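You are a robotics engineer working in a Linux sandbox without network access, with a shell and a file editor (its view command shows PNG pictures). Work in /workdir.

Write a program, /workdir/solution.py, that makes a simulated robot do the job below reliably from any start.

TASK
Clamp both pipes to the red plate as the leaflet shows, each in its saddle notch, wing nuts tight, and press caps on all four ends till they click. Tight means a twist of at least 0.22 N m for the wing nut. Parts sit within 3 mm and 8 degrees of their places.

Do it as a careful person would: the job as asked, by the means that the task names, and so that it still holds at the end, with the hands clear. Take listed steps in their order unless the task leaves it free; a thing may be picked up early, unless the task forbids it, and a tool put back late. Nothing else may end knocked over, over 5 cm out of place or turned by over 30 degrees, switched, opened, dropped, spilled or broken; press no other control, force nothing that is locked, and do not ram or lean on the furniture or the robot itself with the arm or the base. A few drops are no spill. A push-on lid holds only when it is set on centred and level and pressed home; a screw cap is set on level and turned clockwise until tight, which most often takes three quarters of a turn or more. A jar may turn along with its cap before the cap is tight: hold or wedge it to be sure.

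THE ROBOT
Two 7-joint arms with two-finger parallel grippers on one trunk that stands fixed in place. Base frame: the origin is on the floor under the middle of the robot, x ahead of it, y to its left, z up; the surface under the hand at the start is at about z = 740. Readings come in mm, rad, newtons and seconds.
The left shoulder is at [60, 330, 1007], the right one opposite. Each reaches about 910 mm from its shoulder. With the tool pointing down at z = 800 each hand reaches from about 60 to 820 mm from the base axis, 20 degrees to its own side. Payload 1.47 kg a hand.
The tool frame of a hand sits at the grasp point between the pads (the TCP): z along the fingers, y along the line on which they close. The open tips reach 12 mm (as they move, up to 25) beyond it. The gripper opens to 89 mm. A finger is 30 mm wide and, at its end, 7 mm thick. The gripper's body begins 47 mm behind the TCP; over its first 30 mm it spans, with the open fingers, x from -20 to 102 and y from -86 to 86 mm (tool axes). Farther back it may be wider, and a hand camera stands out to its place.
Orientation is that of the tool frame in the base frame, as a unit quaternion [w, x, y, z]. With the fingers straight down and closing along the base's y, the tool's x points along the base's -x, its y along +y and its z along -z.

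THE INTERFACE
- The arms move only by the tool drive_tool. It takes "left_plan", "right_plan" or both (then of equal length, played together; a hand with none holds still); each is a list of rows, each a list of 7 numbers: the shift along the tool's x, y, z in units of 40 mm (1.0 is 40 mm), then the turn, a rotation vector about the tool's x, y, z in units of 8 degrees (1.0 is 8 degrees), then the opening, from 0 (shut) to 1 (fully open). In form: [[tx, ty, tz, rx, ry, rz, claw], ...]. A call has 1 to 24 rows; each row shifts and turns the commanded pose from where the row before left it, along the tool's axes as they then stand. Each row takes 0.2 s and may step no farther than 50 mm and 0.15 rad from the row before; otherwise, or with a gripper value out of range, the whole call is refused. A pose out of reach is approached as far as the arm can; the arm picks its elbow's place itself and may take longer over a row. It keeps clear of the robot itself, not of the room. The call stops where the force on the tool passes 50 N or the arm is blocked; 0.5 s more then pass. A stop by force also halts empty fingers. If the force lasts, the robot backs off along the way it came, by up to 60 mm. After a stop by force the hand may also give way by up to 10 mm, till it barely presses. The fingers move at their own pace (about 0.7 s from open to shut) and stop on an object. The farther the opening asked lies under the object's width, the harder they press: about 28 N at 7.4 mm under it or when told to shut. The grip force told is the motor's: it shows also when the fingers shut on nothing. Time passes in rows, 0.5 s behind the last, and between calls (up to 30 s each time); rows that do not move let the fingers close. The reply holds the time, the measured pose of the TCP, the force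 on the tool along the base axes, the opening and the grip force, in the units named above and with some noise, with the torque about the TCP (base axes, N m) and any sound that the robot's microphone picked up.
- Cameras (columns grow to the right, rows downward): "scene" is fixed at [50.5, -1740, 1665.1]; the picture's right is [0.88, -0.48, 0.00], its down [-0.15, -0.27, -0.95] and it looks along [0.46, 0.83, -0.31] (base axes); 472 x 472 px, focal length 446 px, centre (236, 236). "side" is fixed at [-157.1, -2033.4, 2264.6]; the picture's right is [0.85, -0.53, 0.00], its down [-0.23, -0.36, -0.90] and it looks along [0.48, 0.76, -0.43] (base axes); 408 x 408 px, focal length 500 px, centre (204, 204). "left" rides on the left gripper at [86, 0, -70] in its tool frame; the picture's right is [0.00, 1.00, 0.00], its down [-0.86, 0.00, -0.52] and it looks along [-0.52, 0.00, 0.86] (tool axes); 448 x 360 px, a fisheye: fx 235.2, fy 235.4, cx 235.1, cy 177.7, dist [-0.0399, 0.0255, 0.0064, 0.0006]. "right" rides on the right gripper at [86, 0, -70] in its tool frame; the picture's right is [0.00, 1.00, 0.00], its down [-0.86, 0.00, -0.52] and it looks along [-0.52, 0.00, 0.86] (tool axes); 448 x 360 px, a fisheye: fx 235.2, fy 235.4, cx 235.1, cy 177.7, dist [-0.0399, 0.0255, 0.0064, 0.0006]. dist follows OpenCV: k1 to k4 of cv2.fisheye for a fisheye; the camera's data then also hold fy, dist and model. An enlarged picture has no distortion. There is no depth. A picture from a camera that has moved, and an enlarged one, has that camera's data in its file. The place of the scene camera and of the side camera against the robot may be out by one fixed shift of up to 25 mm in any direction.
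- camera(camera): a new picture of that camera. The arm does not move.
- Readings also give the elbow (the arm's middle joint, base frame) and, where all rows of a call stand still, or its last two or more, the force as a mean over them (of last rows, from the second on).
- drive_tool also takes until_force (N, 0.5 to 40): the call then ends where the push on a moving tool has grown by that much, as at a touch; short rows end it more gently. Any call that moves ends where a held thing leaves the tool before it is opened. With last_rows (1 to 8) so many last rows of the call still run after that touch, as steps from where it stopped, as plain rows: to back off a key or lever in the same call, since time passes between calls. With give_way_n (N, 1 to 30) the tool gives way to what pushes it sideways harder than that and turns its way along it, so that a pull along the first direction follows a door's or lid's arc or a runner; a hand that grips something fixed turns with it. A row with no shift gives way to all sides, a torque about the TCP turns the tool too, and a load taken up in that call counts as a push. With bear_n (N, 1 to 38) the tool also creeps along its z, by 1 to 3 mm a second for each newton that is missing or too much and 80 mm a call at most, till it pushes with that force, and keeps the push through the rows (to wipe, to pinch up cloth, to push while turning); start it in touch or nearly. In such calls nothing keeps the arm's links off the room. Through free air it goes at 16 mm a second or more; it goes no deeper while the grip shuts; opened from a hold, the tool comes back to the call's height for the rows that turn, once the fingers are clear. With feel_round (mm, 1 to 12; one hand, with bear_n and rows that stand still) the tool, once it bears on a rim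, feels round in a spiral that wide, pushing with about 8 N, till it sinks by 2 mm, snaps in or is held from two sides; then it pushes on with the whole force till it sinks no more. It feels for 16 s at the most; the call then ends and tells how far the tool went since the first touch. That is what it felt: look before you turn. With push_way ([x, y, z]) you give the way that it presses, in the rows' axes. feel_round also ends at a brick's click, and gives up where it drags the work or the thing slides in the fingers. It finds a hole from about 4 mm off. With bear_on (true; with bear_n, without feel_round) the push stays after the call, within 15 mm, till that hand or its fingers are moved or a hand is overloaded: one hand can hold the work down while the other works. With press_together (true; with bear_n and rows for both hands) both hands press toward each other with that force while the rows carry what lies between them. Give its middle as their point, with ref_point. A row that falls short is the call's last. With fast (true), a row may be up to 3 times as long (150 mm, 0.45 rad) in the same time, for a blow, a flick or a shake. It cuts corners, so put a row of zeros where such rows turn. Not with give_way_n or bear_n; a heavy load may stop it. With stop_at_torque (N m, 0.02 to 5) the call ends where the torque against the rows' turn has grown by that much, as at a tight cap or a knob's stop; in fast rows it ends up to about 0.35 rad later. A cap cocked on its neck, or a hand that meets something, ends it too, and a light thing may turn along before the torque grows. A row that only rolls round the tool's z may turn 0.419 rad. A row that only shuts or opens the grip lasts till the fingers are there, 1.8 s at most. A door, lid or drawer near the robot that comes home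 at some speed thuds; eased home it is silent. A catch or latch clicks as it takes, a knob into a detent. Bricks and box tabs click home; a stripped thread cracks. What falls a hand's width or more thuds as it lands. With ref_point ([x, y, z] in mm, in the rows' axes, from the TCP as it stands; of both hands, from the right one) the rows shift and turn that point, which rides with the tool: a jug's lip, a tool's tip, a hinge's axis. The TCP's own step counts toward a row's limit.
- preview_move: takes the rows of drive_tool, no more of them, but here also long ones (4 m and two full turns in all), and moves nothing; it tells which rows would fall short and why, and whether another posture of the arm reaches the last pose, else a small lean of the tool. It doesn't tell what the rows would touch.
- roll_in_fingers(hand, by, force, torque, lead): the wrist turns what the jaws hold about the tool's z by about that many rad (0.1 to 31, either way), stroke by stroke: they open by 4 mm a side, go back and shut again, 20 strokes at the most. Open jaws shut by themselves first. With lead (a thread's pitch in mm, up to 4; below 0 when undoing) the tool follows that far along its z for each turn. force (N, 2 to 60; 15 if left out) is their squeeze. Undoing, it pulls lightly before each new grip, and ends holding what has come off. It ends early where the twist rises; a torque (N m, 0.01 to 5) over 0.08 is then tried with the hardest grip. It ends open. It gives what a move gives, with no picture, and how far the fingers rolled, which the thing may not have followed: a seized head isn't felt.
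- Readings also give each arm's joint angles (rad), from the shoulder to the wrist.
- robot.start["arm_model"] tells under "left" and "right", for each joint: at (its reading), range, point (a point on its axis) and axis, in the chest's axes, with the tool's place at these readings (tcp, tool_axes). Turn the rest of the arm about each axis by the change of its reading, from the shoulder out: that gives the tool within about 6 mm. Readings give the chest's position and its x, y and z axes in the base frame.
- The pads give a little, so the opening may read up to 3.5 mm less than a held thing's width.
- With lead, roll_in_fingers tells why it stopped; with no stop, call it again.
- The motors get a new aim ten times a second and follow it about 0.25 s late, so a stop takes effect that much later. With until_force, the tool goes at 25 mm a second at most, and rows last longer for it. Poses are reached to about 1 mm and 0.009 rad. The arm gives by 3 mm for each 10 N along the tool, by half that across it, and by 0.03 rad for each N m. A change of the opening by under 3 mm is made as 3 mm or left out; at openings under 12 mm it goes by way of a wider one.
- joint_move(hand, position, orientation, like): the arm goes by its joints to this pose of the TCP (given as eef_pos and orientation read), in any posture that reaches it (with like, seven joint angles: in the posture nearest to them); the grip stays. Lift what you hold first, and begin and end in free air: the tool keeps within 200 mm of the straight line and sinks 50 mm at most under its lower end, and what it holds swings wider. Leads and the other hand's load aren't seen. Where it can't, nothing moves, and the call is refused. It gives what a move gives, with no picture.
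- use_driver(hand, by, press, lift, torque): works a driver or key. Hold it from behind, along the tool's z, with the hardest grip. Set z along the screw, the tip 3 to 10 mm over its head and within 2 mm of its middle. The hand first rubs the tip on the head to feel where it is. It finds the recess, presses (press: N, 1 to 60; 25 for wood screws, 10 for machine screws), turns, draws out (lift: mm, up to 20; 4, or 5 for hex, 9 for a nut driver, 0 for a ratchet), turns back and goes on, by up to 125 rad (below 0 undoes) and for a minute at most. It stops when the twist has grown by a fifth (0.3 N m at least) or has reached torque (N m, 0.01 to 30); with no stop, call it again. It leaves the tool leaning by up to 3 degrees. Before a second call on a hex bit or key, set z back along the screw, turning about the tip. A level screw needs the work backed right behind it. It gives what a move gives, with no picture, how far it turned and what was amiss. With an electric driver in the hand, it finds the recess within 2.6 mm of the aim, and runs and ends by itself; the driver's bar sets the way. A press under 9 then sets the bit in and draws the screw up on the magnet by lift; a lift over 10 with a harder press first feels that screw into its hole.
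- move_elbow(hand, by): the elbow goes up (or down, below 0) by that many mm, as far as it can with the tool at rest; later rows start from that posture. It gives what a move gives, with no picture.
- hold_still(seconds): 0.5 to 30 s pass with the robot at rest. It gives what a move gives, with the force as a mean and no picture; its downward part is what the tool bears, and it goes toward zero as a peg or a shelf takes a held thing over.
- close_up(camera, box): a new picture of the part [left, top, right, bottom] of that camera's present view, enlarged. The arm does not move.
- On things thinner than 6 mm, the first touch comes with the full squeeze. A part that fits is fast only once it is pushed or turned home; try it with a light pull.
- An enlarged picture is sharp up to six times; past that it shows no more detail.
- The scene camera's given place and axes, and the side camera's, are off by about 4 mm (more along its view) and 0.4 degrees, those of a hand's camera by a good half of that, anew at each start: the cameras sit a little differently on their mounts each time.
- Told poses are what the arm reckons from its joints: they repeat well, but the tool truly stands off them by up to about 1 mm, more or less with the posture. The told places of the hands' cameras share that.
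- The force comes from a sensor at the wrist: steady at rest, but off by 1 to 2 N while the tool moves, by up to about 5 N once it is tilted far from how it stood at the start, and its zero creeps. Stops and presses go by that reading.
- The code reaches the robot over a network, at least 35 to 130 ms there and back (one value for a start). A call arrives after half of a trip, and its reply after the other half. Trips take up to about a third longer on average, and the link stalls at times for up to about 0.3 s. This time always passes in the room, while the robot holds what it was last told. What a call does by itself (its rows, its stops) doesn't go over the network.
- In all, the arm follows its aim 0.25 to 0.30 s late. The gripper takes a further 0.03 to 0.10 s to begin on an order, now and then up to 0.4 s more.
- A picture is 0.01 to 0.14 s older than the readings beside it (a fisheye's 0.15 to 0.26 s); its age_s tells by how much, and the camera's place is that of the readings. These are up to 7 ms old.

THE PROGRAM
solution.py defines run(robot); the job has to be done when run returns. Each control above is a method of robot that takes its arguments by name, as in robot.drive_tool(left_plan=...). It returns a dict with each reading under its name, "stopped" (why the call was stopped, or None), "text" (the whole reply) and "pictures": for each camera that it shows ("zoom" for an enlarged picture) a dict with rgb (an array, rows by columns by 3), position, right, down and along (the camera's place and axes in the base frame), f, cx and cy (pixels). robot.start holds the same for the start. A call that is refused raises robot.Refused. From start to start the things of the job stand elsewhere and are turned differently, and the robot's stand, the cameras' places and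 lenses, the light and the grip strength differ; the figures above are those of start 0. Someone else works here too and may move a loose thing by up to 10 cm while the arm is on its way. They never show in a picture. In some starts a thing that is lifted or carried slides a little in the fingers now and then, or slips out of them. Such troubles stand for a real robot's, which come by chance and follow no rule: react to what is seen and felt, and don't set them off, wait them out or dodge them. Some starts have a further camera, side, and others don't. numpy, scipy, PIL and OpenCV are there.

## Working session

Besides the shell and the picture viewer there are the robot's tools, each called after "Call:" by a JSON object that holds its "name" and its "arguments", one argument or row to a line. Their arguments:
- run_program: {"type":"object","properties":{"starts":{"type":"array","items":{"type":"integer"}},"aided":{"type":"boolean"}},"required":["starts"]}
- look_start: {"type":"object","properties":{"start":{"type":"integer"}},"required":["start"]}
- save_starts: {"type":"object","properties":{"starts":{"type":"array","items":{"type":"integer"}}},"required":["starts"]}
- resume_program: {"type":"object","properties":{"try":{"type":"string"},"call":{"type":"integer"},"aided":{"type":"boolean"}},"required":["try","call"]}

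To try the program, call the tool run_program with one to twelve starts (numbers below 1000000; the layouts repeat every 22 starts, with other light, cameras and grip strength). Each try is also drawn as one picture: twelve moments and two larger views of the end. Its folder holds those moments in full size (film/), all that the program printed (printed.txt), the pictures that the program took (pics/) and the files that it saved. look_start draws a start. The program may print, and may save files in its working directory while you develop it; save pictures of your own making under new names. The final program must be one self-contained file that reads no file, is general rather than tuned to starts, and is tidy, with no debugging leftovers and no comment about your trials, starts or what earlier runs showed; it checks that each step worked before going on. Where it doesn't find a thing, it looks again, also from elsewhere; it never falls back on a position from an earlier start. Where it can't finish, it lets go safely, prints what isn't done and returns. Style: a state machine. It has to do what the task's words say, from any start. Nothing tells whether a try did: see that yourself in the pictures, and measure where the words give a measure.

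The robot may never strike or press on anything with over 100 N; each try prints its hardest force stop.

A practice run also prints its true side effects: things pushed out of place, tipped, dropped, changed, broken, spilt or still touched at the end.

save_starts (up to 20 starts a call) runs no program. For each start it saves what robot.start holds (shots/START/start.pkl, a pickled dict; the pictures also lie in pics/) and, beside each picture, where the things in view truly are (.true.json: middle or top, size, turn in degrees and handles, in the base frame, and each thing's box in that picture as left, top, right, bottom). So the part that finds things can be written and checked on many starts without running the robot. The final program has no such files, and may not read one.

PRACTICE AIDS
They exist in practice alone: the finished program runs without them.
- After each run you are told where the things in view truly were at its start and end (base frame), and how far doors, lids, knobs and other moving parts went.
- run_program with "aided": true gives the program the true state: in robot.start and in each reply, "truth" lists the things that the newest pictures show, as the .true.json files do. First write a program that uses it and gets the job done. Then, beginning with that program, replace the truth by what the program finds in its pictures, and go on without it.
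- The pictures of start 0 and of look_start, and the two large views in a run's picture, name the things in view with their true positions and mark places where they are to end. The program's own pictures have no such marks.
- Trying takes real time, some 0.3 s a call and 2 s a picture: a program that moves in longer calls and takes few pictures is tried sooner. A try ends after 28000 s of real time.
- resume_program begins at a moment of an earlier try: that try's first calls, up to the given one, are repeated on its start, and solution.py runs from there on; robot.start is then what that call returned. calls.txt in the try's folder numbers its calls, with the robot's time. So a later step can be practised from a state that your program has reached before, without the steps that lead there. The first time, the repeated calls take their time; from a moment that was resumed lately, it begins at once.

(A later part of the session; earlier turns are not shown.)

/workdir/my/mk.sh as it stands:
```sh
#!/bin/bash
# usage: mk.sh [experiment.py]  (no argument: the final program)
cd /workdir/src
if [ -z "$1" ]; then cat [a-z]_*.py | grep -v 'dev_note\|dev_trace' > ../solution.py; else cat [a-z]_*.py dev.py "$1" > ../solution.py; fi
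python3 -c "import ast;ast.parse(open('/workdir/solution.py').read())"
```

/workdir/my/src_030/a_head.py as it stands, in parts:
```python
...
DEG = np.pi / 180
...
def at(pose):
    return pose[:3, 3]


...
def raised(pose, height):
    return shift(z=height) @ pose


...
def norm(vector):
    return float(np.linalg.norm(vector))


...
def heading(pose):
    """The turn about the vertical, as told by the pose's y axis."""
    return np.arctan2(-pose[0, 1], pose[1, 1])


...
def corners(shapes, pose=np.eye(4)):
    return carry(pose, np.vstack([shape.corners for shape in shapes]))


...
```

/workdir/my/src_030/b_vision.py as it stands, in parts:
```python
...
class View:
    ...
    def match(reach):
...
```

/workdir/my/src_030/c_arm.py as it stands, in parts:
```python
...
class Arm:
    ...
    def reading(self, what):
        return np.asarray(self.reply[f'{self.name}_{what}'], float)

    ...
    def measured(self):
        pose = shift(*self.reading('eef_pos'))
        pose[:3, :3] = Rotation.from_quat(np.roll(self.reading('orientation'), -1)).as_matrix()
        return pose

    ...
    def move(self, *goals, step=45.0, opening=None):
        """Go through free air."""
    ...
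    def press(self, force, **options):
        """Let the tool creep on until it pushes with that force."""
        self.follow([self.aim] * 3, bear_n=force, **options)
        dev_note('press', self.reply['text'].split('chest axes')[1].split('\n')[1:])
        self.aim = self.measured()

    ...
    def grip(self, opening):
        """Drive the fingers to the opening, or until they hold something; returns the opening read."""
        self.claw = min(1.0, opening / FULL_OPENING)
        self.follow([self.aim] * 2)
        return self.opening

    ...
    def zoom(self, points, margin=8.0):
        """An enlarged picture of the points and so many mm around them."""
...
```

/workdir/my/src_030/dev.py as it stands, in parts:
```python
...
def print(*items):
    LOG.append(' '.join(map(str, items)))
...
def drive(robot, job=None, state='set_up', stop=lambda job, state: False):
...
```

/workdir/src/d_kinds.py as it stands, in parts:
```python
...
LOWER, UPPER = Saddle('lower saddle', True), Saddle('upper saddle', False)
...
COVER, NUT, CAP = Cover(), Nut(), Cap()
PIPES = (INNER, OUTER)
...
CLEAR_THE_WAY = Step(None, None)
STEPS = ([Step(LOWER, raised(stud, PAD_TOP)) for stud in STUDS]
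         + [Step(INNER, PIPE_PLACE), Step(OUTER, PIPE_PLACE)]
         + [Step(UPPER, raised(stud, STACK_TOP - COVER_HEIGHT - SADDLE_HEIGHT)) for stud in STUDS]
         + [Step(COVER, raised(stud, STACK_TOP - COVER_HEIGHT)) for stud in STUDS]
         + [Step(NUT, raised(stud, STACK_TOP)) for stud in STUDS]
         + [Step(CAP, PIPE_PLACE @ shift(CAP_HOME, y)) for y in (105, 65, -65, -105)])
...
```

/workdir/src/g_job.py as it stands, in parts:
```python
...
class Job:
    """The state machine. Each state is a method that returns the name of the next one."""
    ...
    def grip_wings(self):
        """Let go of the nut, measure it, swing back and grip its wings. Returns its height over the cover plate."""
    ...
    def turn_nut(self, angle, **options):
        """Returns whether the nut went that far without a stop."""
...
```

```bash
cd /workdir; cat > my/nuts.py <<'EOF'
import re,glob,sys,numpy as np
for d in sorted(sum([glob.glob(f'/workdir/runs/{r}_start*') for r in sys.argv[1:]],[])):
    L=open(d+'/log.txt').read().split('\n'); out=[]
    for i,l in enumerate(L):
        m=re.match(r"\[.*take wing nut .*\[\('(\w)', (\d+),.*> start_nut \[\s*([-\d.]+)\s+([-\d.]+)",l)
        if m: arm,w,x,y=m[1],int(m[2]),float(m[3]),float(m[4]); tq=[]; first=None; last=None; pressed=False
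        if l.startswith('    press'): pressed=True
        m=re.match(r"    stroke (\d+) ([-\d.]+)",l)
        if m:
            last=int(m[1])
            if last==1 and first is None: first=float(m[2])
        m=re.match(r"    (?:\d+ )?(0\.\d+) (\d\.\d+)",l)
        if m: tq.append(float(m[1]))
        m=re.match(r"    check wing nut d .*r \[\s*\S+\s+\S+\s+([-\d.]+)",l)
        if m:
            easy=180+np.degrees(np.arctan2(y-(330 if arm=='l' else -330),x-60)); h1=easy+125-250+(90 if w<10 else 0)
            out.append(f"{arm}{w:2d} y{y:5.0f} h1 {first} n {last} part {(h1-float(m[1]))%180:4.0f} {'HARD' if len(tq)<4 and tq and max(tq)>0.6 else 'soft'} {'press' if pressed else ''}")
    print(d[-12:], ' | '.join(out))
EOF
python3 my/nuts.py 029 031 032 033 034
```

```text
/029_start10 l38 y   36 h1 6.95 n 11 part  172 soft  | r38 y -135 h1 7.7 n 11 part  165 soft 
/029_start11 l38 y   84 h1 7.34 n 11 part  167 soft  | r38 y  -85 h1 7.51 n 11 part  164 soft press
/029_start12 l 4 y   85 h1 6.74 n 11 part  171 soft  | r 4 y  -84 h1 6.43 n 11 part  113 HARD 
/029_start13 l38 y   36 h1 7.59 n 11 part  169 soft  | r 4 y -135 h1 6.94 n 11 part  161 soft 
/029_start14 l38 y   85 h1 7.43 n 11 part  174 soft  | r38 y  -85 h1 7.66 n 11 part  166 soft press
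/029_start15 l38 y   33 h1 7.67 n 11 part  165 soft press | r38 y -135 h1 7.37 n 11 part  172 soft 
/029_start16 r38 y  -65 h1 7.11 n 11 part  170 soft  | r38 y -235 h1 7.38 n 11 part  164 soft press
/029_start19 l38 y   86 h1 7.09 n 11 part    2 soft  | l38 y  -84 h1 6.91 n 11 part  166 soft 
s/029_start5 l38 y  135 h1 7.51 n 11 part  167 soft  | r38 y  -36 h1 7.69 n 11 part  161 soft press
s/029_start7 l38 y   35 h1 7.59 n 11 part  169 soft  | r38 y -136 h1 7.29 n 11 part  164 soft 
s/029_start8 l38 y   35 h1 7.87 n 11 part  168 soft  | r 4 y -135 h1 6.86 n 11 part  163 soft 
s/029_start9 l38 y  134 h1 7.11 n 11 part  172 soft  | r38 y  -35 h1 7.85 n 13 part   50 soft 
/031_start18 l38 y   86 h1 7.29 n 12 part  176 soft  | r38 y  -84 h1 7.08 n 12 part  165 soft 
/031_start20 l38 y   35 h1 7.57 n 12 part  170 soft  | r38 y -135 h1 7.21 n 12 part  161 soft 
/031_start21 l38 y   35 h1 7.24 n 12 part  170 soft  | r38 y -135 h1 6.88 n 12 part  163 soft 
/031_start22 l38 y   84 h1 7.82 n 12 part  169 soft  | r38 y  -85 h1 7.4 n 12 part  165 soft 
/031_start31 l38 y  136 h1 7.29 n 12 part  169 soft  | r38 y  -34 h1 7.5 n 12 part  174 soft press
/031_start34 l 4 y   85 h1 6.79 n 12 part  165 soft  | r 4 y  -85 h1 6.88 n 12 part  159 soft 
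/031_start37 l38 y   35 h1 7.23 n 12 part  169 soft  | r38 y -135 h1 7.49 n 12 part  164 soft press
/031_start38 r38 y  -65 h1 7.52 n 12 part  169 soft  | r38 y -235 h1 8.07 n 12 part  160 soft 
/031_start39 r38 y  -15 h1 7.04 n 12 part  170 soft  | r38 y -185 h1 7.15 n 12 part  167 soft press
/031_start63 l38 y   85 h1 7.45 n 12 part  170 soft press | l38 y  -86 h1 7.82 n 12 part  165 soft 
032_start107 l38 y   86 h1 7.65 n 2 part  173 soft  | r38 y  -84 h1 7.76 n 12 part  165 soft press
/032_start23 
/032_start24 l 4 y  -14 h1 7.32 n 12 part  172 soft press | r38 y -185 h1 8.03 n 12 part  161 soft press
/032_start25 l38 y   84 h1 7.52 n 12 part  170 soft  | r 4 y  -86 h1 7.11 n 12 part  163 soft 
/032_start26 l38 y   36 h1 7.58 n 12 part  167 soft  | r38 y -135 h1 7.47 n 12 part  163 soft 
/032_start27 l38 y  136 h1 7.43 n 12 part  168 soft  | l38 y  -34 h1 7.05 n 12 part  137 HARD 
/032_start28 r38 y  -66 h1 6.75 n 12 part  167 soft  | r38 y -236 h1 7.18 n 12 part  162 soft 
/032_start44 l38 y   83 h1 7.33 n 12 part  173 soft press | r38 y  -85 h1 7.51 n 12 part  164 soft 
/032_start60 r38 y  -66 h1 7.61 n 12 part  170 soft  | r38 y -236 h1 7.75 n 12 part  164 soft press
/032_start61 r 4 y  -15 h1 6.58 n 12 part  169 soft  | r38 y -185 h1 7.28 n 12 part  162 soft 
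/032_start83 r 4 y  -13 h1 6.45 n 12 part  171 soft press | r38 y -184 h1 7.21 n 12 part  167 soft 
/032_start85 l38 y   85 h1 7.39 n 12 part  120 HARD  | r38 y  -85 h1 7.86 n 13 part  104 soft press
/033_start12 l38 y   85 h1 7.81 n 12 part  109 HARD press | r38 y  -84 h1 7.05 n 12 part  110 HARD 
/033_start27 l38 y  136 h1 7.64 n 12 part  111 HARD  | r38 y  -35 h1 7.99 n 12 part  110 HARD 
/034_start12 l 4 y   85 h1 7.99 n 12 part    6 soft  | r38 y  -84 h1 7.1 n 12 part  177 soft 
/034_start27 l38 y  136 h1 7.56 n 12 part    5 soft press | l38 y  -34 h1 7.36 n 12 part  110 HARD 
```

```bash
cd /workdir/src; cat > x10.py <<'EOF'
class Counter(Counter):
    def __getattr__(s, k):
        f = getattr(s.robot, k)
        def g(**kw):
            s.n += 1; r = f(**kw); s.last = r
            if isinstance(r, dict) and r.get('truth'): s.__dict__['seen'] = r['truth']
            return r
        return g
def truth(job):
    t = job.arm.robot.__dict__.get('seen') or []
    return str([(e['name'][:5], e['centre'], e['yaw'], e['tilt'], e['foot_top_z']) for e in t if norm(np.array(e['centre'][:2]) - at(job.place)[:2]) < 10]).replace('.0', '')
def profile(self, n, label, step=3, **o):
    arm, out = self.arm, []
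    h0 = heading(arm.measured())
    for k in range(n):
        self.turn_nut(step * DEG, step=0.03, **o); out.append(float(arm.reading('ft_torque')[2]))
        if out[-1] > 0.5: break
    print('    P', label, round(h0 / DEG), out, arm.opening, arm.reading('contact_force'))
    return len(out) > 2 and out[-1] - out[-3] < 0.25
def tighten(self):
    arm = self.arm
    self.grip_wings()
    print('    P gripped', truth(self))
    soft = profile(self, 30, 'first')
    if not soft:
        profile(self, 8, 'undo', -3)
        soft = profile(self, 30, 'again')
    if not soft:
        self.turn_nut(-25 * DEG); arm.press(25)
        soft = profile(self, 30, 'pressed', bear_n=25)
    arm.grip(50); arm.aim = arm.measured(); arm.move(raised(arm.aim, 10)); arm.zoom(corners(NUT.marks, self.part.pose)); print('    P after', truth(self)); arm.move(raised(arm.aim, 45), step=15)
    return 'check'
Job.tighten = tighten
_check = Job.check
Job.check = lambda self: 'next_step' if NO_PIPES and self.part.kind in (UPPER, COVER) else _check(self)
NO_PIPES = True
@guarded
def run(robot):
    job = Job(robot); job.steps = [CLEAR_THE_WAY] + [s for s in STEPS if s.kind is not CAP and not (NO_PIPES and s.kind in PIPES)]
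    drive(robot, job, stop=lambda job, state: job.troubles >= 4)
EOF
bash ../my/mk.sh x10.py
```

```text
(no output)
```

Call:
{"name": "run_program", "arguments": {
  "starts": [27,12],
  "aided": true
}}

```text
start 27: the program ran to its end; ended at 777 s after 495 calls; force stops 0; side effects: none; picture: runs/035_start27/film.png
truly, at the start (base frame, mm): 
truly, at the end (base frame, mm): clamp half middle [560.0, -35.0, 777.0], turned -90.0 degrees; clamp half middle [560.0, 135.0, 777.0], turned 90.0 degrees; short pipe middle [638.0, -283.0, 750.0], turned -108.0 degrees; long pipe middle [642.0, 377.0, 750.0], turned -91.0 degrees; clamp half middle [561.0, -35.0, 790.0], turned -90.0 degrees; clamp half middle [560.0, 135.0, 790.0], turned 90.0 degrees; cover plate middle [561.0, 136.0, 800.0], turned 90.0 degrees; cover plate middle [560.0, -35.0, 800.0], turned -90.0 degrees; wing nut middle [560.0, 135.0, 812.0], turned 41.0 degrees; wing nut middle [560.0, -35.0, 812.0], turned 1.0 degrees; pipe cap middle [461.0, -245.0, 758.0], turned -101.0 degrees; pipe cap middle [452.0, -288.0, 758.0], turned -101.0 degrees; pipe cap middle [444.0, -331.0, 758.0], turned -101.0 degrees; pipe cap middle [435.0, -374.0, 758.0], turned -101.0 degrees; parts board middle [458.0, -262.0, 748.0], turned -101.0 degrees; leaflet middle [866.0, 66.0, 873.0], turned -89.0 degrees
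STOP 495 end steps left 0 skipped 0

start 12: the program ran to its end; ended at 783 s after 489 calls; force stops 0; side effects: none; picture: runs/035_start12/film.png
truly, at the start (base frame, mm): 
truly, at the end (base frame, mm): clamp half middle [511.0, -86.0, 777.0], turned 90.0 degrees; clamp half middle [511.0, 85.0, 777.0], turned -90.0 degrees; short pipe middle [631.0, -223.0, 750.0], turned -73.0 degrees; long pipe middle [604.0, 292.0, 750.0], turned -89.0 degrees; clamp half middle [511.0, -86.0, 790.0], turned 90.0 degrees; clamp half middle [511.0, 85.0, 790.0], turned 90.0 degrees; cover plate middle [511.0, 85.0, 800.0], turned 89.0 degrees; cover plate middle [511.0, -86.0, 800.0], turned 90.0 degrees; wing nut middle [510.0, 85.0, 812.0], turned 34.0 degrees; wing nut middle [510.0, -85.0, 812.0], turned 90.0 degrees; pipe cap middle [380.0, -266.0, 758.0], turned -79.0 degrees; pipe cap middle [389.0, -309.0, 758.0], turned -79.0 degrees; pipe cap middle [397.0, -352.0, 758.0], turned -79.0 degrees; pipe cap middle [406.0, -395.0, 758.0], turned -79.0 degrees; parts board middle [384.0, -283.0, 748.0], turned -79.0 degrees; leaflet middle [870.0, -24.0, 873.0], turned -86.0 degrees
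STOP 489 end steps left 0 skipped 0
```

```bash
cd /workdir; for s in 27 12; do grep -E "^    P|^[a-zE]" runs/035_start$s/log.txt | cut -c1-300 | head -75; done; python3 my/nuts.py 035; cd src; sed -i 's/^NO_PIPES = True/NO_PIPES = False/' x10.py; bash ../my/mk.sh x10.py
```

```text
    P gripped [('clamp', [560, 135, 777], 90, 0, [770, 784]), ('clamp', [560, 135, 790], 90, 180, [784, 797]), ('cover', [561, 136, 800], 90, 0, [797, 802]), ('wing ', [560, 135, 812], 18, 0, [802, 822])]
    P first -162 [0.65] 4.9 [ 0.2 -0.6 -0.2]
    P undo -164 [-0.14, -0.62, -0.7, -0.73, -0.73, -0.68, -0.54, -0.43] 4.3 [ 0.  -0.1 -0.3]
    P again -142 [0.46, 0.58] 4.3 [-1.1 -1.2 -0.3]
    P pressed -123 [0.25, 0.29, 0.29, 0.43, 0.45, 0.55] 4.3 [-13.4   4.2  24.6]
    P after [('clamp', [560, 135, 777], 90, 0, [770, 784]), ('clamp', [560, 135, 790], 90, 180, [784, 797]), ('cover', [561, 136, 800], 90, 0, [797, 802]), ('wing ', [560, 135, 812], 41, 0, [802, 822])]
    P gripped [('clamp', [560, -35, 777], -90, 0, [770, 784]), ('clamp', [561, -35, 790], -90, 180, [784, 797]), ('cover', [560, -35, 800], -90, 0, [797, 802]), ('wing ', [560, -35, 812], 4, 0, [802, 822])]
    P first -176 [0.47, 0.63] 4.9 [-1.  -1.2  0.1]
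    P undo 180 [-0.21, -0.48, -0.46, -0.37, -0.34, -0.29, -0.24, -0.2] 4.1 [-0.2 -0.7 -0.3]
    P again -158 [0.19, 0.32, 0.36, 0.34, 0.4, 0.41, 0.47, 0.65] 4.9 [ 0.  -1.4  0.4]
    P after [('clamp', [560, -35, 777], -90, 0, [770, 784]), ('clamp', [561, -35, 790], -90, 180, [784, 797]), ('cover', [560, -35, 800], -90, 0, [797, 802]), ('wing ', [560, -35, 812], 1, 0, [802, 822])]
    P gripped [('clamp', [511, 85, 777], -90, 0, [770, 784]), ('clamp', [511, 85, 790], 90, 180, [784, 797]), ('cover', [511, 85, 801], 90, 0, [799, 804])]
    P first -170 [0.7] 4.8 [-0.9 -1.1  0.4]
    P undo -171 [-0.12, -0.7, -0.74, -0.74, -0.7, -0.56, -0.51, -0.49] 4.5 [-0.4  0.3  0.3]
    P again -149 [0.4, 0.63] 4.5 [-0.1  0.1  0.1]
    P pressed -130 [0.24, 0.24, 0.35, 0.43, 0.42, 0.56] 4.5 [-12.    5.5  25.2]
    P after [('clamp', [511, 85, 777], -90, 0, [770, 784]), ('clamp', [511, 85, 790], 90, 180, [784, 797]), ('cover', [511, 85, 801], 90, 0, [799, 804])]
    P gripped [('clamp', [511, -86, 777], 90, 0, [770, 784]), ('clamp', [511, -86, 790], 90, 180, [784, 797]), ('cover', [511, -86, 800], 90, 0, [797, 802]), ('wing ', [510, -85, 812], 69, 0, [802, 822])]
    P first -111 [0.71] 4.8 [ 0.4 -1.  -0.1]
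    P undo -113 [-0.1, -0.69, -0.72, -0.72, -0.63, -0.52, -0.47, -0.47] 4.5 [-1.  -1.   1.1]
    P again -91 [0.36, 0.61] 4.5 [-0.1  0.2  0. ]
    P pressed -71 [0.27, 0.29, 0.36, 0.4, 0.42, 0.48, 0.59] 4.5 [-10.4  -7.   24.4]
    P after [('clamp', [511, -86, 777], 90, 0, [770, 784]), ('clamp', [511, -86, 790], 90, 180, [784, 797]), ('cover', [511, -86, 800], 90, 0, [797, 802]), ('wing ', [510, -85, 812], 90, 0, [802, 822])]
/035_start12 l38 y   86 h1 6.87 n 13 part   82 soft press | r38 y  -84 h1 7.4 n 13 part   84 soft press
/035_start27 l38 y  136 h1 7.56 n 13 part   83 soft press | l38 y  -34 h1 7.3 n 13 part  108 soft 
```

```bash
cd /workdir; grep -n "^NO_PIPES" solution.py
```

```text
2410:NO_PIPES = False
```

Call:
{"name": "run_program", "arguments": {
  "starts": [27,49,12],
  "aided": true
}}

```text
start 27: the program ran to its end; ended at 936 s after 597 calls; force stops 0; side effects: none; picture: runs/036_start27/film.png
truly, at the start (base frame, mm): 
truly, at the end (base frame, mm): clamp half middle [561.0, -35.0, 777.0], turned -90.0 degrees; clamp half middle [560.0, 135.0, 777.0], turned 90.0 degrees; short pipe middle [554.0, 50.0, 784.0], turned -90.0 degrees; long pipe middle [574.0, 50.0, 784.0], turned -90.0 degrees; clamp half middle [561.0, -35.0, 791.0], turned -90.0 degrees; clamp half middle [560.0, 135.0, 791.0], turned 90.0 degrees; cover plate middle [560.0, 135.0, 800.0], turned 90.0 degrees; cover plate middle [561.0, -36.0, 800.0], turned 90.0 degrees; wing nut middle [560.0, 135.0, 812.0], turned 133.0 degrees; wing nut middle [560.0, -35.0, 812.0], turned 126.0 degrees; pipe cap middle [461.0, -245.0, 758.0], turned -101.0 degrees; pipe cap middle [452.0, -288.0, 758.0], turned -101.0 degrees; pipe cap middle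 [444.0, -331.0, 758.0], turned -101.0 degrees; pipe cap middle [435.0, -374.0, 758.0], turned -101.0 degrees; parts board middle [458.0, -262.0, 748.0], turned -101.0 degrees; leaflet middle [866.0, 66.0, 873.0], turned -89.0 degrees
take: the inner pipe no longer lies as it was seen
lay_pipe: the right arm was stopped: stopped in row 7 (right hand): the held thing left the tool; the commande
STOP 597 end steps left 0 skipped 0

start 49: the program ran to its end; ended at 852 s after 558 calls; force stops 0; side effects: none; picture: runs/036_start49/film.png
truly, at the start (base frame, mm): 
truly, at the end (base frame, mm): clamp half middle [560.0, -35.0, 777.0], turned -91.0 degrees; clamp half middle [561.0, 135.0, 777.0], turned 89.0 degrees; short pipe middle [554.0, 50.0, 784.0], turned -91.0 degrees; long pipe middle [574.0, 50.0, 784.0], turned -90.0 degrees; clamp half middle [561.0, -35.0, 791.0], turned -91.0 degrees; clamp half middle [561.0, 135.0, 791.0], turned 89.0 degrees; cover plate middle [560.0, 135.0, 800.0], turned 90.0 degrees; cover plate middle [560.0, -35.0, 800.0], turned 90.0 degrees; wing nut middle [560.0, 135.0, 812.0], turned 129.0 degrees; wing nut middle [560.0, -35.0, 813.0], turned 152.0 degrees; pipe cap middle [461.0, -245.0, 758.0], turned -101.0 degrees; pipe cap middle [452.0, -288.0, 758.0], turned -101.0 degrees; pipe cap middle [444.0, -331.0, 758.0], turned -101.0 degrees; pipe cap middle [436.0, -374.0, 758.0], turned -101.0 degrees; parts board middle [458.0, -262.0, 748.0], turned -101.0 degrees; leaflet middle [866.0, 66.0, 873.0], turned -89.0 degrees
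STOP 558 end steps left 0 skipped 0

start 12: the program ran to its end; ended at 855 s after 516 calls; force stops 0; side effects: none; picture: runs/036_start12/film.png
truly, at the start (base frame, mm): 
truly, at the end (base frame, mm): clamp half middle [511.0, -85.0, 777.0], turned 90.0 degrees; clamp half middle [511.0, 85.0, 777.0], turned 90.0 degrees; short pipe middle [504.0, 0.0, 784.0], turned -90.0 degrees; long pipe middle [524.0, 0.0, 784.0], turned -90.0 degrees; clamp half middle [510.0, -85.0, 791.0], turned 90.0 degrees; clamp half middle [510.0, 85.0, 791.0], turned 90.0 degrees; cover plate middle [511.0, 85.0, 800.0], turned 90.0 degrees; cover plate middle [510.0, -85.0, 800.0], turned 90.0 degrees; wing nut middle [510.0, 85.0, 812.0], turned -158.0 degrees; wing nut middle [510.0, -85.0, 812.0], turned -170.0 degrees; pipe cap middle [380.0, -266.0, 758.0], turned -79.0 degrees; pipe cap middle [389.0, -309.0, 758.0], turned -79.0 degrees; pipe cap middle [397.0, -352.0, 758.0], turned -79.0 degrees; pipe cap middle [406.0, -395.0, 758.0], turned -79.0 degrees; parts board middle [384.0, -283.0, 748.0], turned -79.0 degrees; leaflet middle [870.0, -24.0, 873.0], turned -86.0 degrees
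STOP 516 end steps left 0 skipped 0
```

```bash
cd /workdir; for s in 27 49 12; do grep -E "^    P|^[a-zE]" runs/036_start$s/log.txt | cut -c1-300 | head -75; done; python3 my/nuts.py 036
```

```text
take: the inner pipe no longer lies as it was seen
lay_pipe: the right arm was stopped: stopped in row 7 (right hand): the held thing left the tool; the commanded pose is now the measured one
    P gripped [('clamp', [560, 135, 777], 90, 0, [770, 784]), ('clamp', [560, 135, 791], 90, 180, [784, 798]), ('cover', [560, 135, 800], 90, 0, [797, 803]), ('wing ', [560, 135, 813], 155, 0, [802, 823])]
    P first -25 [0.28, 0.34, 0.34, 0.37, 0.38, 0.46, 0.45, 0.54] 4.3 [ 0.  -0.5 -0.2]
    P after [('clamp', [560, 135, 777], 90, 0, [770, 784]), ('clamp', [560, 135, 791], 90, 180, [784, 798]), ('cover', [560, 135, 800], 90, 0, [797, 802]), ('wing ', [560, 135, 812], 133, 0, [802, 822])]
    P gripped [('clamp', [561, -35, 777], -90, 0, [770, 784]), ('clamp', [561, -35, 791], -90, 180, [784, 798]), ('cover', [561, -35, 800], 90, 0, [797, 803]), ('wing ', [560, -35, 813], 148, 0, [803, 823])]
    P first 148 [0.25, 0.25, 0.28, 0.33, 0.36, 0.41, 0.46, 0.52] 4.3 [-1.9  0.4  0.6]
    P after [('clamp', [561, -35, 777], -90, 0, [770, 784]), ('clamp', [561, -35, 791], -90, 180, [784, 798]), ('cover', [561, -36, 800], 90, 0, [797, 803]), ('wing ', [560, -35, 812], 126, 0, [802, 823])]
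    P gripped [('clamp', [561, 135, 777], 89, 0, [770, 784]), ('clamp', [561, 135, 791], 90, 180, [784, 798]), ('cover', [560, 135, 800], 90, 0, [797, 803]), ('wing ', [560, 135, 812], 149, 0, [802, 822])]
    P first -31 [0.34, 0.39, 0.36, 0.45, 0.48, 0.49, 0.57] 4.5 [-0.2 -0.5  0.6]
    P after [('clamp', [561, 135, 777], 89, 0, [770, 784]), ('clamp', [561, 135, 791], 89, 180, [784, 798]), ('cover', [560, 135, 800], 90, 0, [797, 802]), ('wing ', [560, 135, 812], 129, 0, [802, 822])]
    P gripped [('clamp', [560, -35, 777], -91, 0, [770, 784]), ('clamp', [561, -35, 791], -90, 180, [784, 798]), ('cover', [560, -35, 800], 90, 0, [798, 803]), ('wing ', [560, -35, 813], 152, 0, [803, 823])]
    P first 152 [0.64] 4.8 [-1.4 -0.7  0.5]
    P undo 150 [0.02, -0.21, -0.16, -0.16, -0.17, -0.13, -0.13, -0.13] 4.0 [ 1.3 -3.   0.2]
    P again 172 [0.1, 0.1, 0.13, 0.15, 0.15, 0.16, 0.2, 0.63] 4.8 [ 0.  -0.3  0.1]
    P pressed 173 [0.12, 0.17, 0.18, 0.23, 0.19, 0.25, 0.23, 0.4, 0.64] 6.0 [-9.   5.9 23.4]
    P after [('clamp', [560, -35, 777], -91, 0, [770, 784]), ('clamp', [561, -35, 791], -91, 180, [784, 798]), ('cover', [560, -35, 800], 90, 0, [798, 803]), ('wing ', [560, -35, 813], 152, 0, [803, 823])]
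    P gripped [('clamp', [511, 85, 777], 90, 0, [770, 784]), ('clamp', [510, 85, 791], 90, 180, [784, 798]), ('cover', [511, 85, 800], 90, 0, [797, 803]), ('wing ', [510, 85, 812], -139, 0, [802, 823])]
    P first -139 [0.33, 0.29, 0.38, 0.38, 0.4, 0.42, 0.55] 4.5 [ 0.5 -0.1  0.5]
    P after [('clamp', [511, 85, 777], 90, 0, [770, 784]), ('clamp', [510, 85, 791], 90, 180, [784, 798]), ('cover', [511, 85, 800], 90, 0, [797, 802]), ('wing ', [510, 85, 812], -158, 0, [802, 822])]
    P gripped [('clamp', [511, -85, 777], 90, 0, [770, 784]), ('clamp', [510, -85, 791], 90, 180, [784, 798]), ('cover', [510, -85, 800], 90, 0, [797, 803]), ('wing ', [510, -85, 813], -150, 0, [802, 823])]
    P first -150 [0.27, 0.29, 0.32, 0.35, 0.4, 0.47, 0.51] 4.5 [ 1.7 -1.1 -0.1]
    P after [('clamp', [511, -85, 777], 90, 0, [770, 784]), ('clamp', [510, -85, 791], 90, 180, [784, 798]), ('cover', [510, -85, 800], 90, 0, [797, 803]), ('wing ', [510, -85, 812], -170, 0, [802, 823])]
/036_start12 l 4 y   85 h1 6.53 n 12 part    5 soft press | r38 y  -84 h1 6.89 n 12 part  163 soft 
/036_start27 l38 y  136 h1 7.74 n 12 part  171 soft  | l38 y  -34 h1 7.17 n 12 part  163 soft 
/036_start49 l38 y  136 h1 7.13 n 12 part  174 soft  | l38 y  -34 h1 7.36 n 12 part  137 soft press
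```

```bash
cd /workdir; cat > my/nuts2.py <<'EOF'
import re,glob,sys,numpy as np
rows=[]
for d in sorted(sum([glob.glob(f'/workdir/runs/{r}_start*') for r in sys.argv[1:]],[])):
    L=open(d+'/log.txt').read().split('\n'); cov=[];up=[];nut=[];seat=None;arm=None
    for l in L:
        m=re.match(r"\[.*take .*\[\('(\w)', (\d+),",l)
        if m: arm=m[1]+m[2]
        m=re.match(r"    seat (\S+) \[(.*)\]",l)
        if m: seat=(float(m[1]),float(m[2].split()[2]))
        m=re.match(r"    check (cover plate|upper saddle) d \[(.*?)\]",l)
        if m: (cov if m[1][0]=='c' else up).append((arm,seat,[float(v) for v in m[2].split()]))
        if 'start_nut' in l and 'take' in l: tq=[]
        m=re.match(r"    (?:\d+ )?(0\.\d+) (\d\.\d+)",l)
        if m: tq.append(float(m[1]))
        m=re.match(r"    P first \S+ (\[.*?\])",l)
        if m: tq=eval(m[1])
        if l.startswith('    check wing'): nut.append((arm,'HARD' if len(tq)<3 and tq and max(tq)>0.6 else 'soft'))
    for k in range(min(len(cov),len(up),len(nut))): rows.append((d[-11:],k,nut[k],up[k],cov[k]))
for r in rows:
    if r[2][1]=='HARD' or 'start27' in r[0] or 'start49' in r[0] or 'start12' in r[0]: print(*r)
z=np.array([r[4][2][2] for r in rows if r[2][1]=='soft']); print('soft cover z',np.percentile(z,[0,10,50,90,100]))
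z=np.array([r[3][2][2] for r in rows if r[2][1]=='soft']); print('soft upper z',np.percentile(z,[0,10,50,90,100]))
EOF
python3 my/nuts2.py 029 031 032 034 035 036; grep -B1 -A7 "start_nut $" runs/036_start49/log.txt runs/034_start27/log.txt runs/036_start27/log.txt -h | grep -E "short|press|stroke|held" | cut -c1-150
```

```text
029_start12 0 ('l4', 'soft') ('l67', (-0.28, 0.8), [0.39, -0.54, 0.03]) ('l68', (1.37, 0.6), [1.0, -0.18, 1.6])
029_start12 1 ('r4', 'HARD') ('l67', (-3.0, 5.8), [0.47, 0.18, -0.51]) ('l68', (1.29, 0.8), [0.84, 0.26, 0.94])
032_start27 0 ('l38', 'soft') ('l67', (-3.0, 4.8), [1.03, -0.04, 0.02]) ('l68', (1.24, 0.1), [0.32, 0.46, 1.42])
032_start27 1 ('l38', 'HARD') ('l67', (-3.0, 4.5), [0.94, 0.31, -0.03]) ('r68', (-3.0, 6.0), [0.47, -0.07, 1.89])
032_start85 0 ('l38', 'HARD') ('l67', (-3.0, 6.3), [-0.16, -0.47, -0.15]) ('l68', (-3.0, 5.6), [0.25, -0.15, -3.23])
034_start12 0 ('l4', 'soft') ('l67', (-3.0, 6.9), [0.25, 0.18, -0.07]) ('l68', (1.15, 0.8), [1.1, 0.05, 1.8])
034_start12 1 ('r38', 'soft') ('l67', (-3.0, 5.1), [0.24, 0.35, -0.14]) ('l68', (1.28, 0.7), [0.63, 0.1, 1.22])
034_start27 0 ('l38', 'soft') ('l67', (-3.0, 6.7), [0.89, 0.12, 0.31]) ('l68', (1.68, -0.2), [1.62, 0.11, 1.82])
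034_start27 1 ('l38', 'HARD') ('l67', (-3.0, 4.3), [1.15, 0.26, 0.05]) ('l68', (1.63, -0.1), [0.42, 0.21, 1.53])
036_start12 0 ('l4', 'soft') ('l67', (-3.0, 6.2), [0.24, 0.08, -0.17]) ('l68', (1.48, 0.5), [0.77, -0.02, 1.67])
036_start12 1 ('r38', 'soft') ('l67', (-3.0, 5.6), [0.35, 0.23, -0.35]) ('l68', (-3.0, 5.5), [-0.15, 0.23, 1.32])
036_start27 0 ('l38', 'soft') ('l67', (-3.0, 4.8), [0.32, -0.23, 0.34]) ('l68', (1.33, 0.0), [0.29, -0.19, 1.97])
036_start27 1 ('l38', 'soft') ('l67', (-3.0, 5.0), [1.02, -0.08, 0.09]) ('l68', (1.52, 0.1), [1.5, -0.13, 1.66])
036_start49 0 ('l38', 'soft') ('l67', (-3.0, 8.1), [0.37, -0.68, -0.13]) ('l68', (0.93, 1.1), [0.85, -0.25, 1.45])
036_start49 1 ('l38', 'HARD') ('l67', (-3.0, 6.2), [0.82, -0.33, -0.24]) ('l68', (-3.0, 5.7), [0.73, -0.41, 1.56])
soft cover z [1.2  1.41 1.6  1.82 2.05]
soft upper z [-0.65 -0.3  -0.08  0.27  0.48]
    held wing nut d [-0.1  -0.05 -0.09] r [-0.  0.  0.] 1.00
    stroke 1 7.13 1.00 d [ 0.11 -0.18  0.4 ] r [-0.    0.   -0.07]
    stroke 2 6.49 0.99 d [ 0.17  0.01 -0.64] r [ 0.    0.   -0.43]
    short [-1.75  3.13 -0.55] 0.69 [0.2 0.1 0.7] [ 0.58  0.37 -0.23  1.94  0.11  0.85  2.44]
    stroke 11 0.74 0.99 d [-0.1  -0.02 -1.01] r [-0.    0.   -0.27]
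    stroke 12 0.17 0.98 d [-0.13  0.09  0.18] r [-0.   -0.   -0.27]
    held wing nut d [ 0.19 -0.05  0.19] r [ 0.  0. -0.] 1.00
    stroke 1 7.36 1.00 d [ 0.42 -0.08  0.92] r [-0.    0.   -0.01]
    stroke 2 6.11 0.91 d [ 0.08  0.28 -1.25] r [-0.    0.   -0.59]
    stroke 10 0.57 0.90 d [ 0.28  0.53 -1.1 ] r [-0.    0.    0.21]
    stroke 11 0.73 0.89 d [0.31 0.11 0.16] r [-0.    0.    0.22]
    stroke 12 0.27 0.98 d [0.12 0.51 0.99] r [-0.    0.    0.33]
    held wing nut d [ 0.35 -0.03  0.34] r [ 0.  0. -0.] 0.99
    press ['stopped in row 2 (left hand): it sank and bears again, or is held from two sides; the commanded pose is now the measured one']
    stroke 1 7.56 0.99 d [ 0.66 -0.37  1.86] r [-0.    0.   -0.43]
    stroke 2 6.36 0.99 d [ 0.32 -0.2  -1.19] r [-0.    0.    0.66]
    stroke 11 0.84 0.99 d [ 0.46 -0.24 -0.57] r [-0.    0.    0.57]
    stroke 12 0.29 0.99 d [ 0.32 -0.37  0.61] r [-0.    0.    0.29]
    held wing nut d [0.19 0.03 0.18] r [-0.  0.  0.] 1.00
    stroke 1 7.36 1.00 d [ 0.57 -0.27  1.61] r [-0.    0.   -0.32]
    short [-1.22  0.39 -3.08] 0.17 [-0.5 -0.5 -0.7] [ 0.64  0.62 -0.02  1.53  0.01  0.99  2.52]
    stroke 2 6.10 0.91 d [ 0.36  0.23 -1.26] r [-0.   0.   0.6]
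    stroke 10 0.84 0.89 d [ 0.05  0.   -0.97] r [-0.    0.    0.11]
    stroke 11 0.83 0.93 d [ 0.2   0.22 -0.01] r [-0.    0.    0.31]
    held wing nut d [ 0.37 -0.04  0.35] r [ 0.  0. -0.] 0.99
    stroke 1 7.74 0.98 d [ 0.4  -0.31  0.77] r [-0.    0.   -0.39]
    stroke 2 6.59 0.99 d [ 0.22  0.17 -1.16] r [-0.    0.    0.46]
    stroke 11 0.82 0.98 d [ 0.25 -0.35 -0.78] r [-0.    0.    0.61]
    stroke 12 0.28 1.00 d [ 0.2  -0.29  0.9 ] r [-0.    0.    0.31]
    held wing nut d [ 0.07 -0.04  0.07] r [ 0.  0. -0.] 1.00
    stroke 1 7.17 1.00 d [ 0.37 -0.21  0.61] r [-0.    0.   -0.54]
    short [ 0.07  0.77 -2.99] 0.36 [-0.4 -0.5 -0.5] [ 0.79  0.63 -0.2   1.53  0.14  0.99  2.45]
    stroke 2 5.75 0.91 d [ 0.41  0.45 -1.42] r [-0.    0.    0.28]
    short [-1.79  3.44 -0.46] 0.36 [-0.5 -0.4 -0.1] [ 0.82  0.63 -0.25  1.54  0.18  0.99  2.45]
    stroke 10 1.11 0.90 d [ 0.22  0.18 -0.62] r [-0.    0.    0.49]
    stroke 11 0.29 0.86 d [ 0.4   0.14 -0.83] r [-0.   0.   0.5]
```

```bash
cd /workdir; ls; ls src my; wc -l src/*.py; cat my/mk.sh; ls runs | tail -20
```

```text
my
pics
runs
shots
solution.py
src
start0
my:
a.png
b.png
c.png
cal0.npy
cal1.py
cal2.py
cal3.npy
cal3.py
cal4.npy
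cal4.py
col.py
e1.py
e2.py
e3.py
e31.py
e32.py
e33.py
e4.py
e5.py
ed.py
f.sh
fit.py
g1.py
g2.py
g3.py
g4.py
g5.py
geo.py
lay.png
lay.py
lib.py
mk.sh
mont.py
nuts.py
nuts2.py
r1.py
r2.py
r3.py
r4.py
r5.py
r6.py
src_024
src_028
src_030
t.py
tl.py

src:
a_head.py
b_vision.py
c_arm.py
d_kinds.py
dev.py
e_bench.py
f_plan.py
g_job.py
off.py
t.py
t2.py
t3.py
t4.py
t5.py
t6.py
t7.py
t8.py
t9.py
x1.py
x10.py
x2.py
x3.py
x4.py
x5.py
x6.py
x7.py
x8.py
x9.py
   290 src/a_head.py
   316 src/b_vision.py
   218 src/c_arm.py
   422 src/d_kinds.py
   144 src/dev.py
   308 src/e_bench.py
   169 src/f_plan.py
   507 src/g_job.py
    13 src/off.py
    21 src/t.py
    14 src/t2.py
    22 src/t3.py
     8 src/t4.py
    20 src/t5.py
    18 src/t6.py
     6 src/t7.py
     4 src/t8.py
    15 src/t9.py
    17 src/x1.py
    40 src/x10.py
    55 src/x2.py
    38 src/x3.py
    25 src/x4.py
     3 src/x5.py
     5 src/x6.py
    27 src/x7.py
    11 src/x8.py
    17 src/x9.py
  2753 total
#!/bin/bash
# usage: mk.sh [experiment.py]  (no argument: the final program)
cd /workdir/src
if [ -z "$1" ]; then cat [a-z]_*.py | grep -v 'dev_note\|dev_trace' > ../solution.py; else cat [a-z]_*.py dev.py "$1" > ../solution.py; fi
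python3 -c "import ast;ast.parse(open('/workdir/solution.py').read())"
032_start23
032_start24
032_start25
032_start26
032_start27
032_start28
032_start44
032_start60
032_start61
032_start83
032_start85
033_start12
033_start27
034_start12
034_start27
035_start12
035_start27
036_start12
036_start27
036_start49
```

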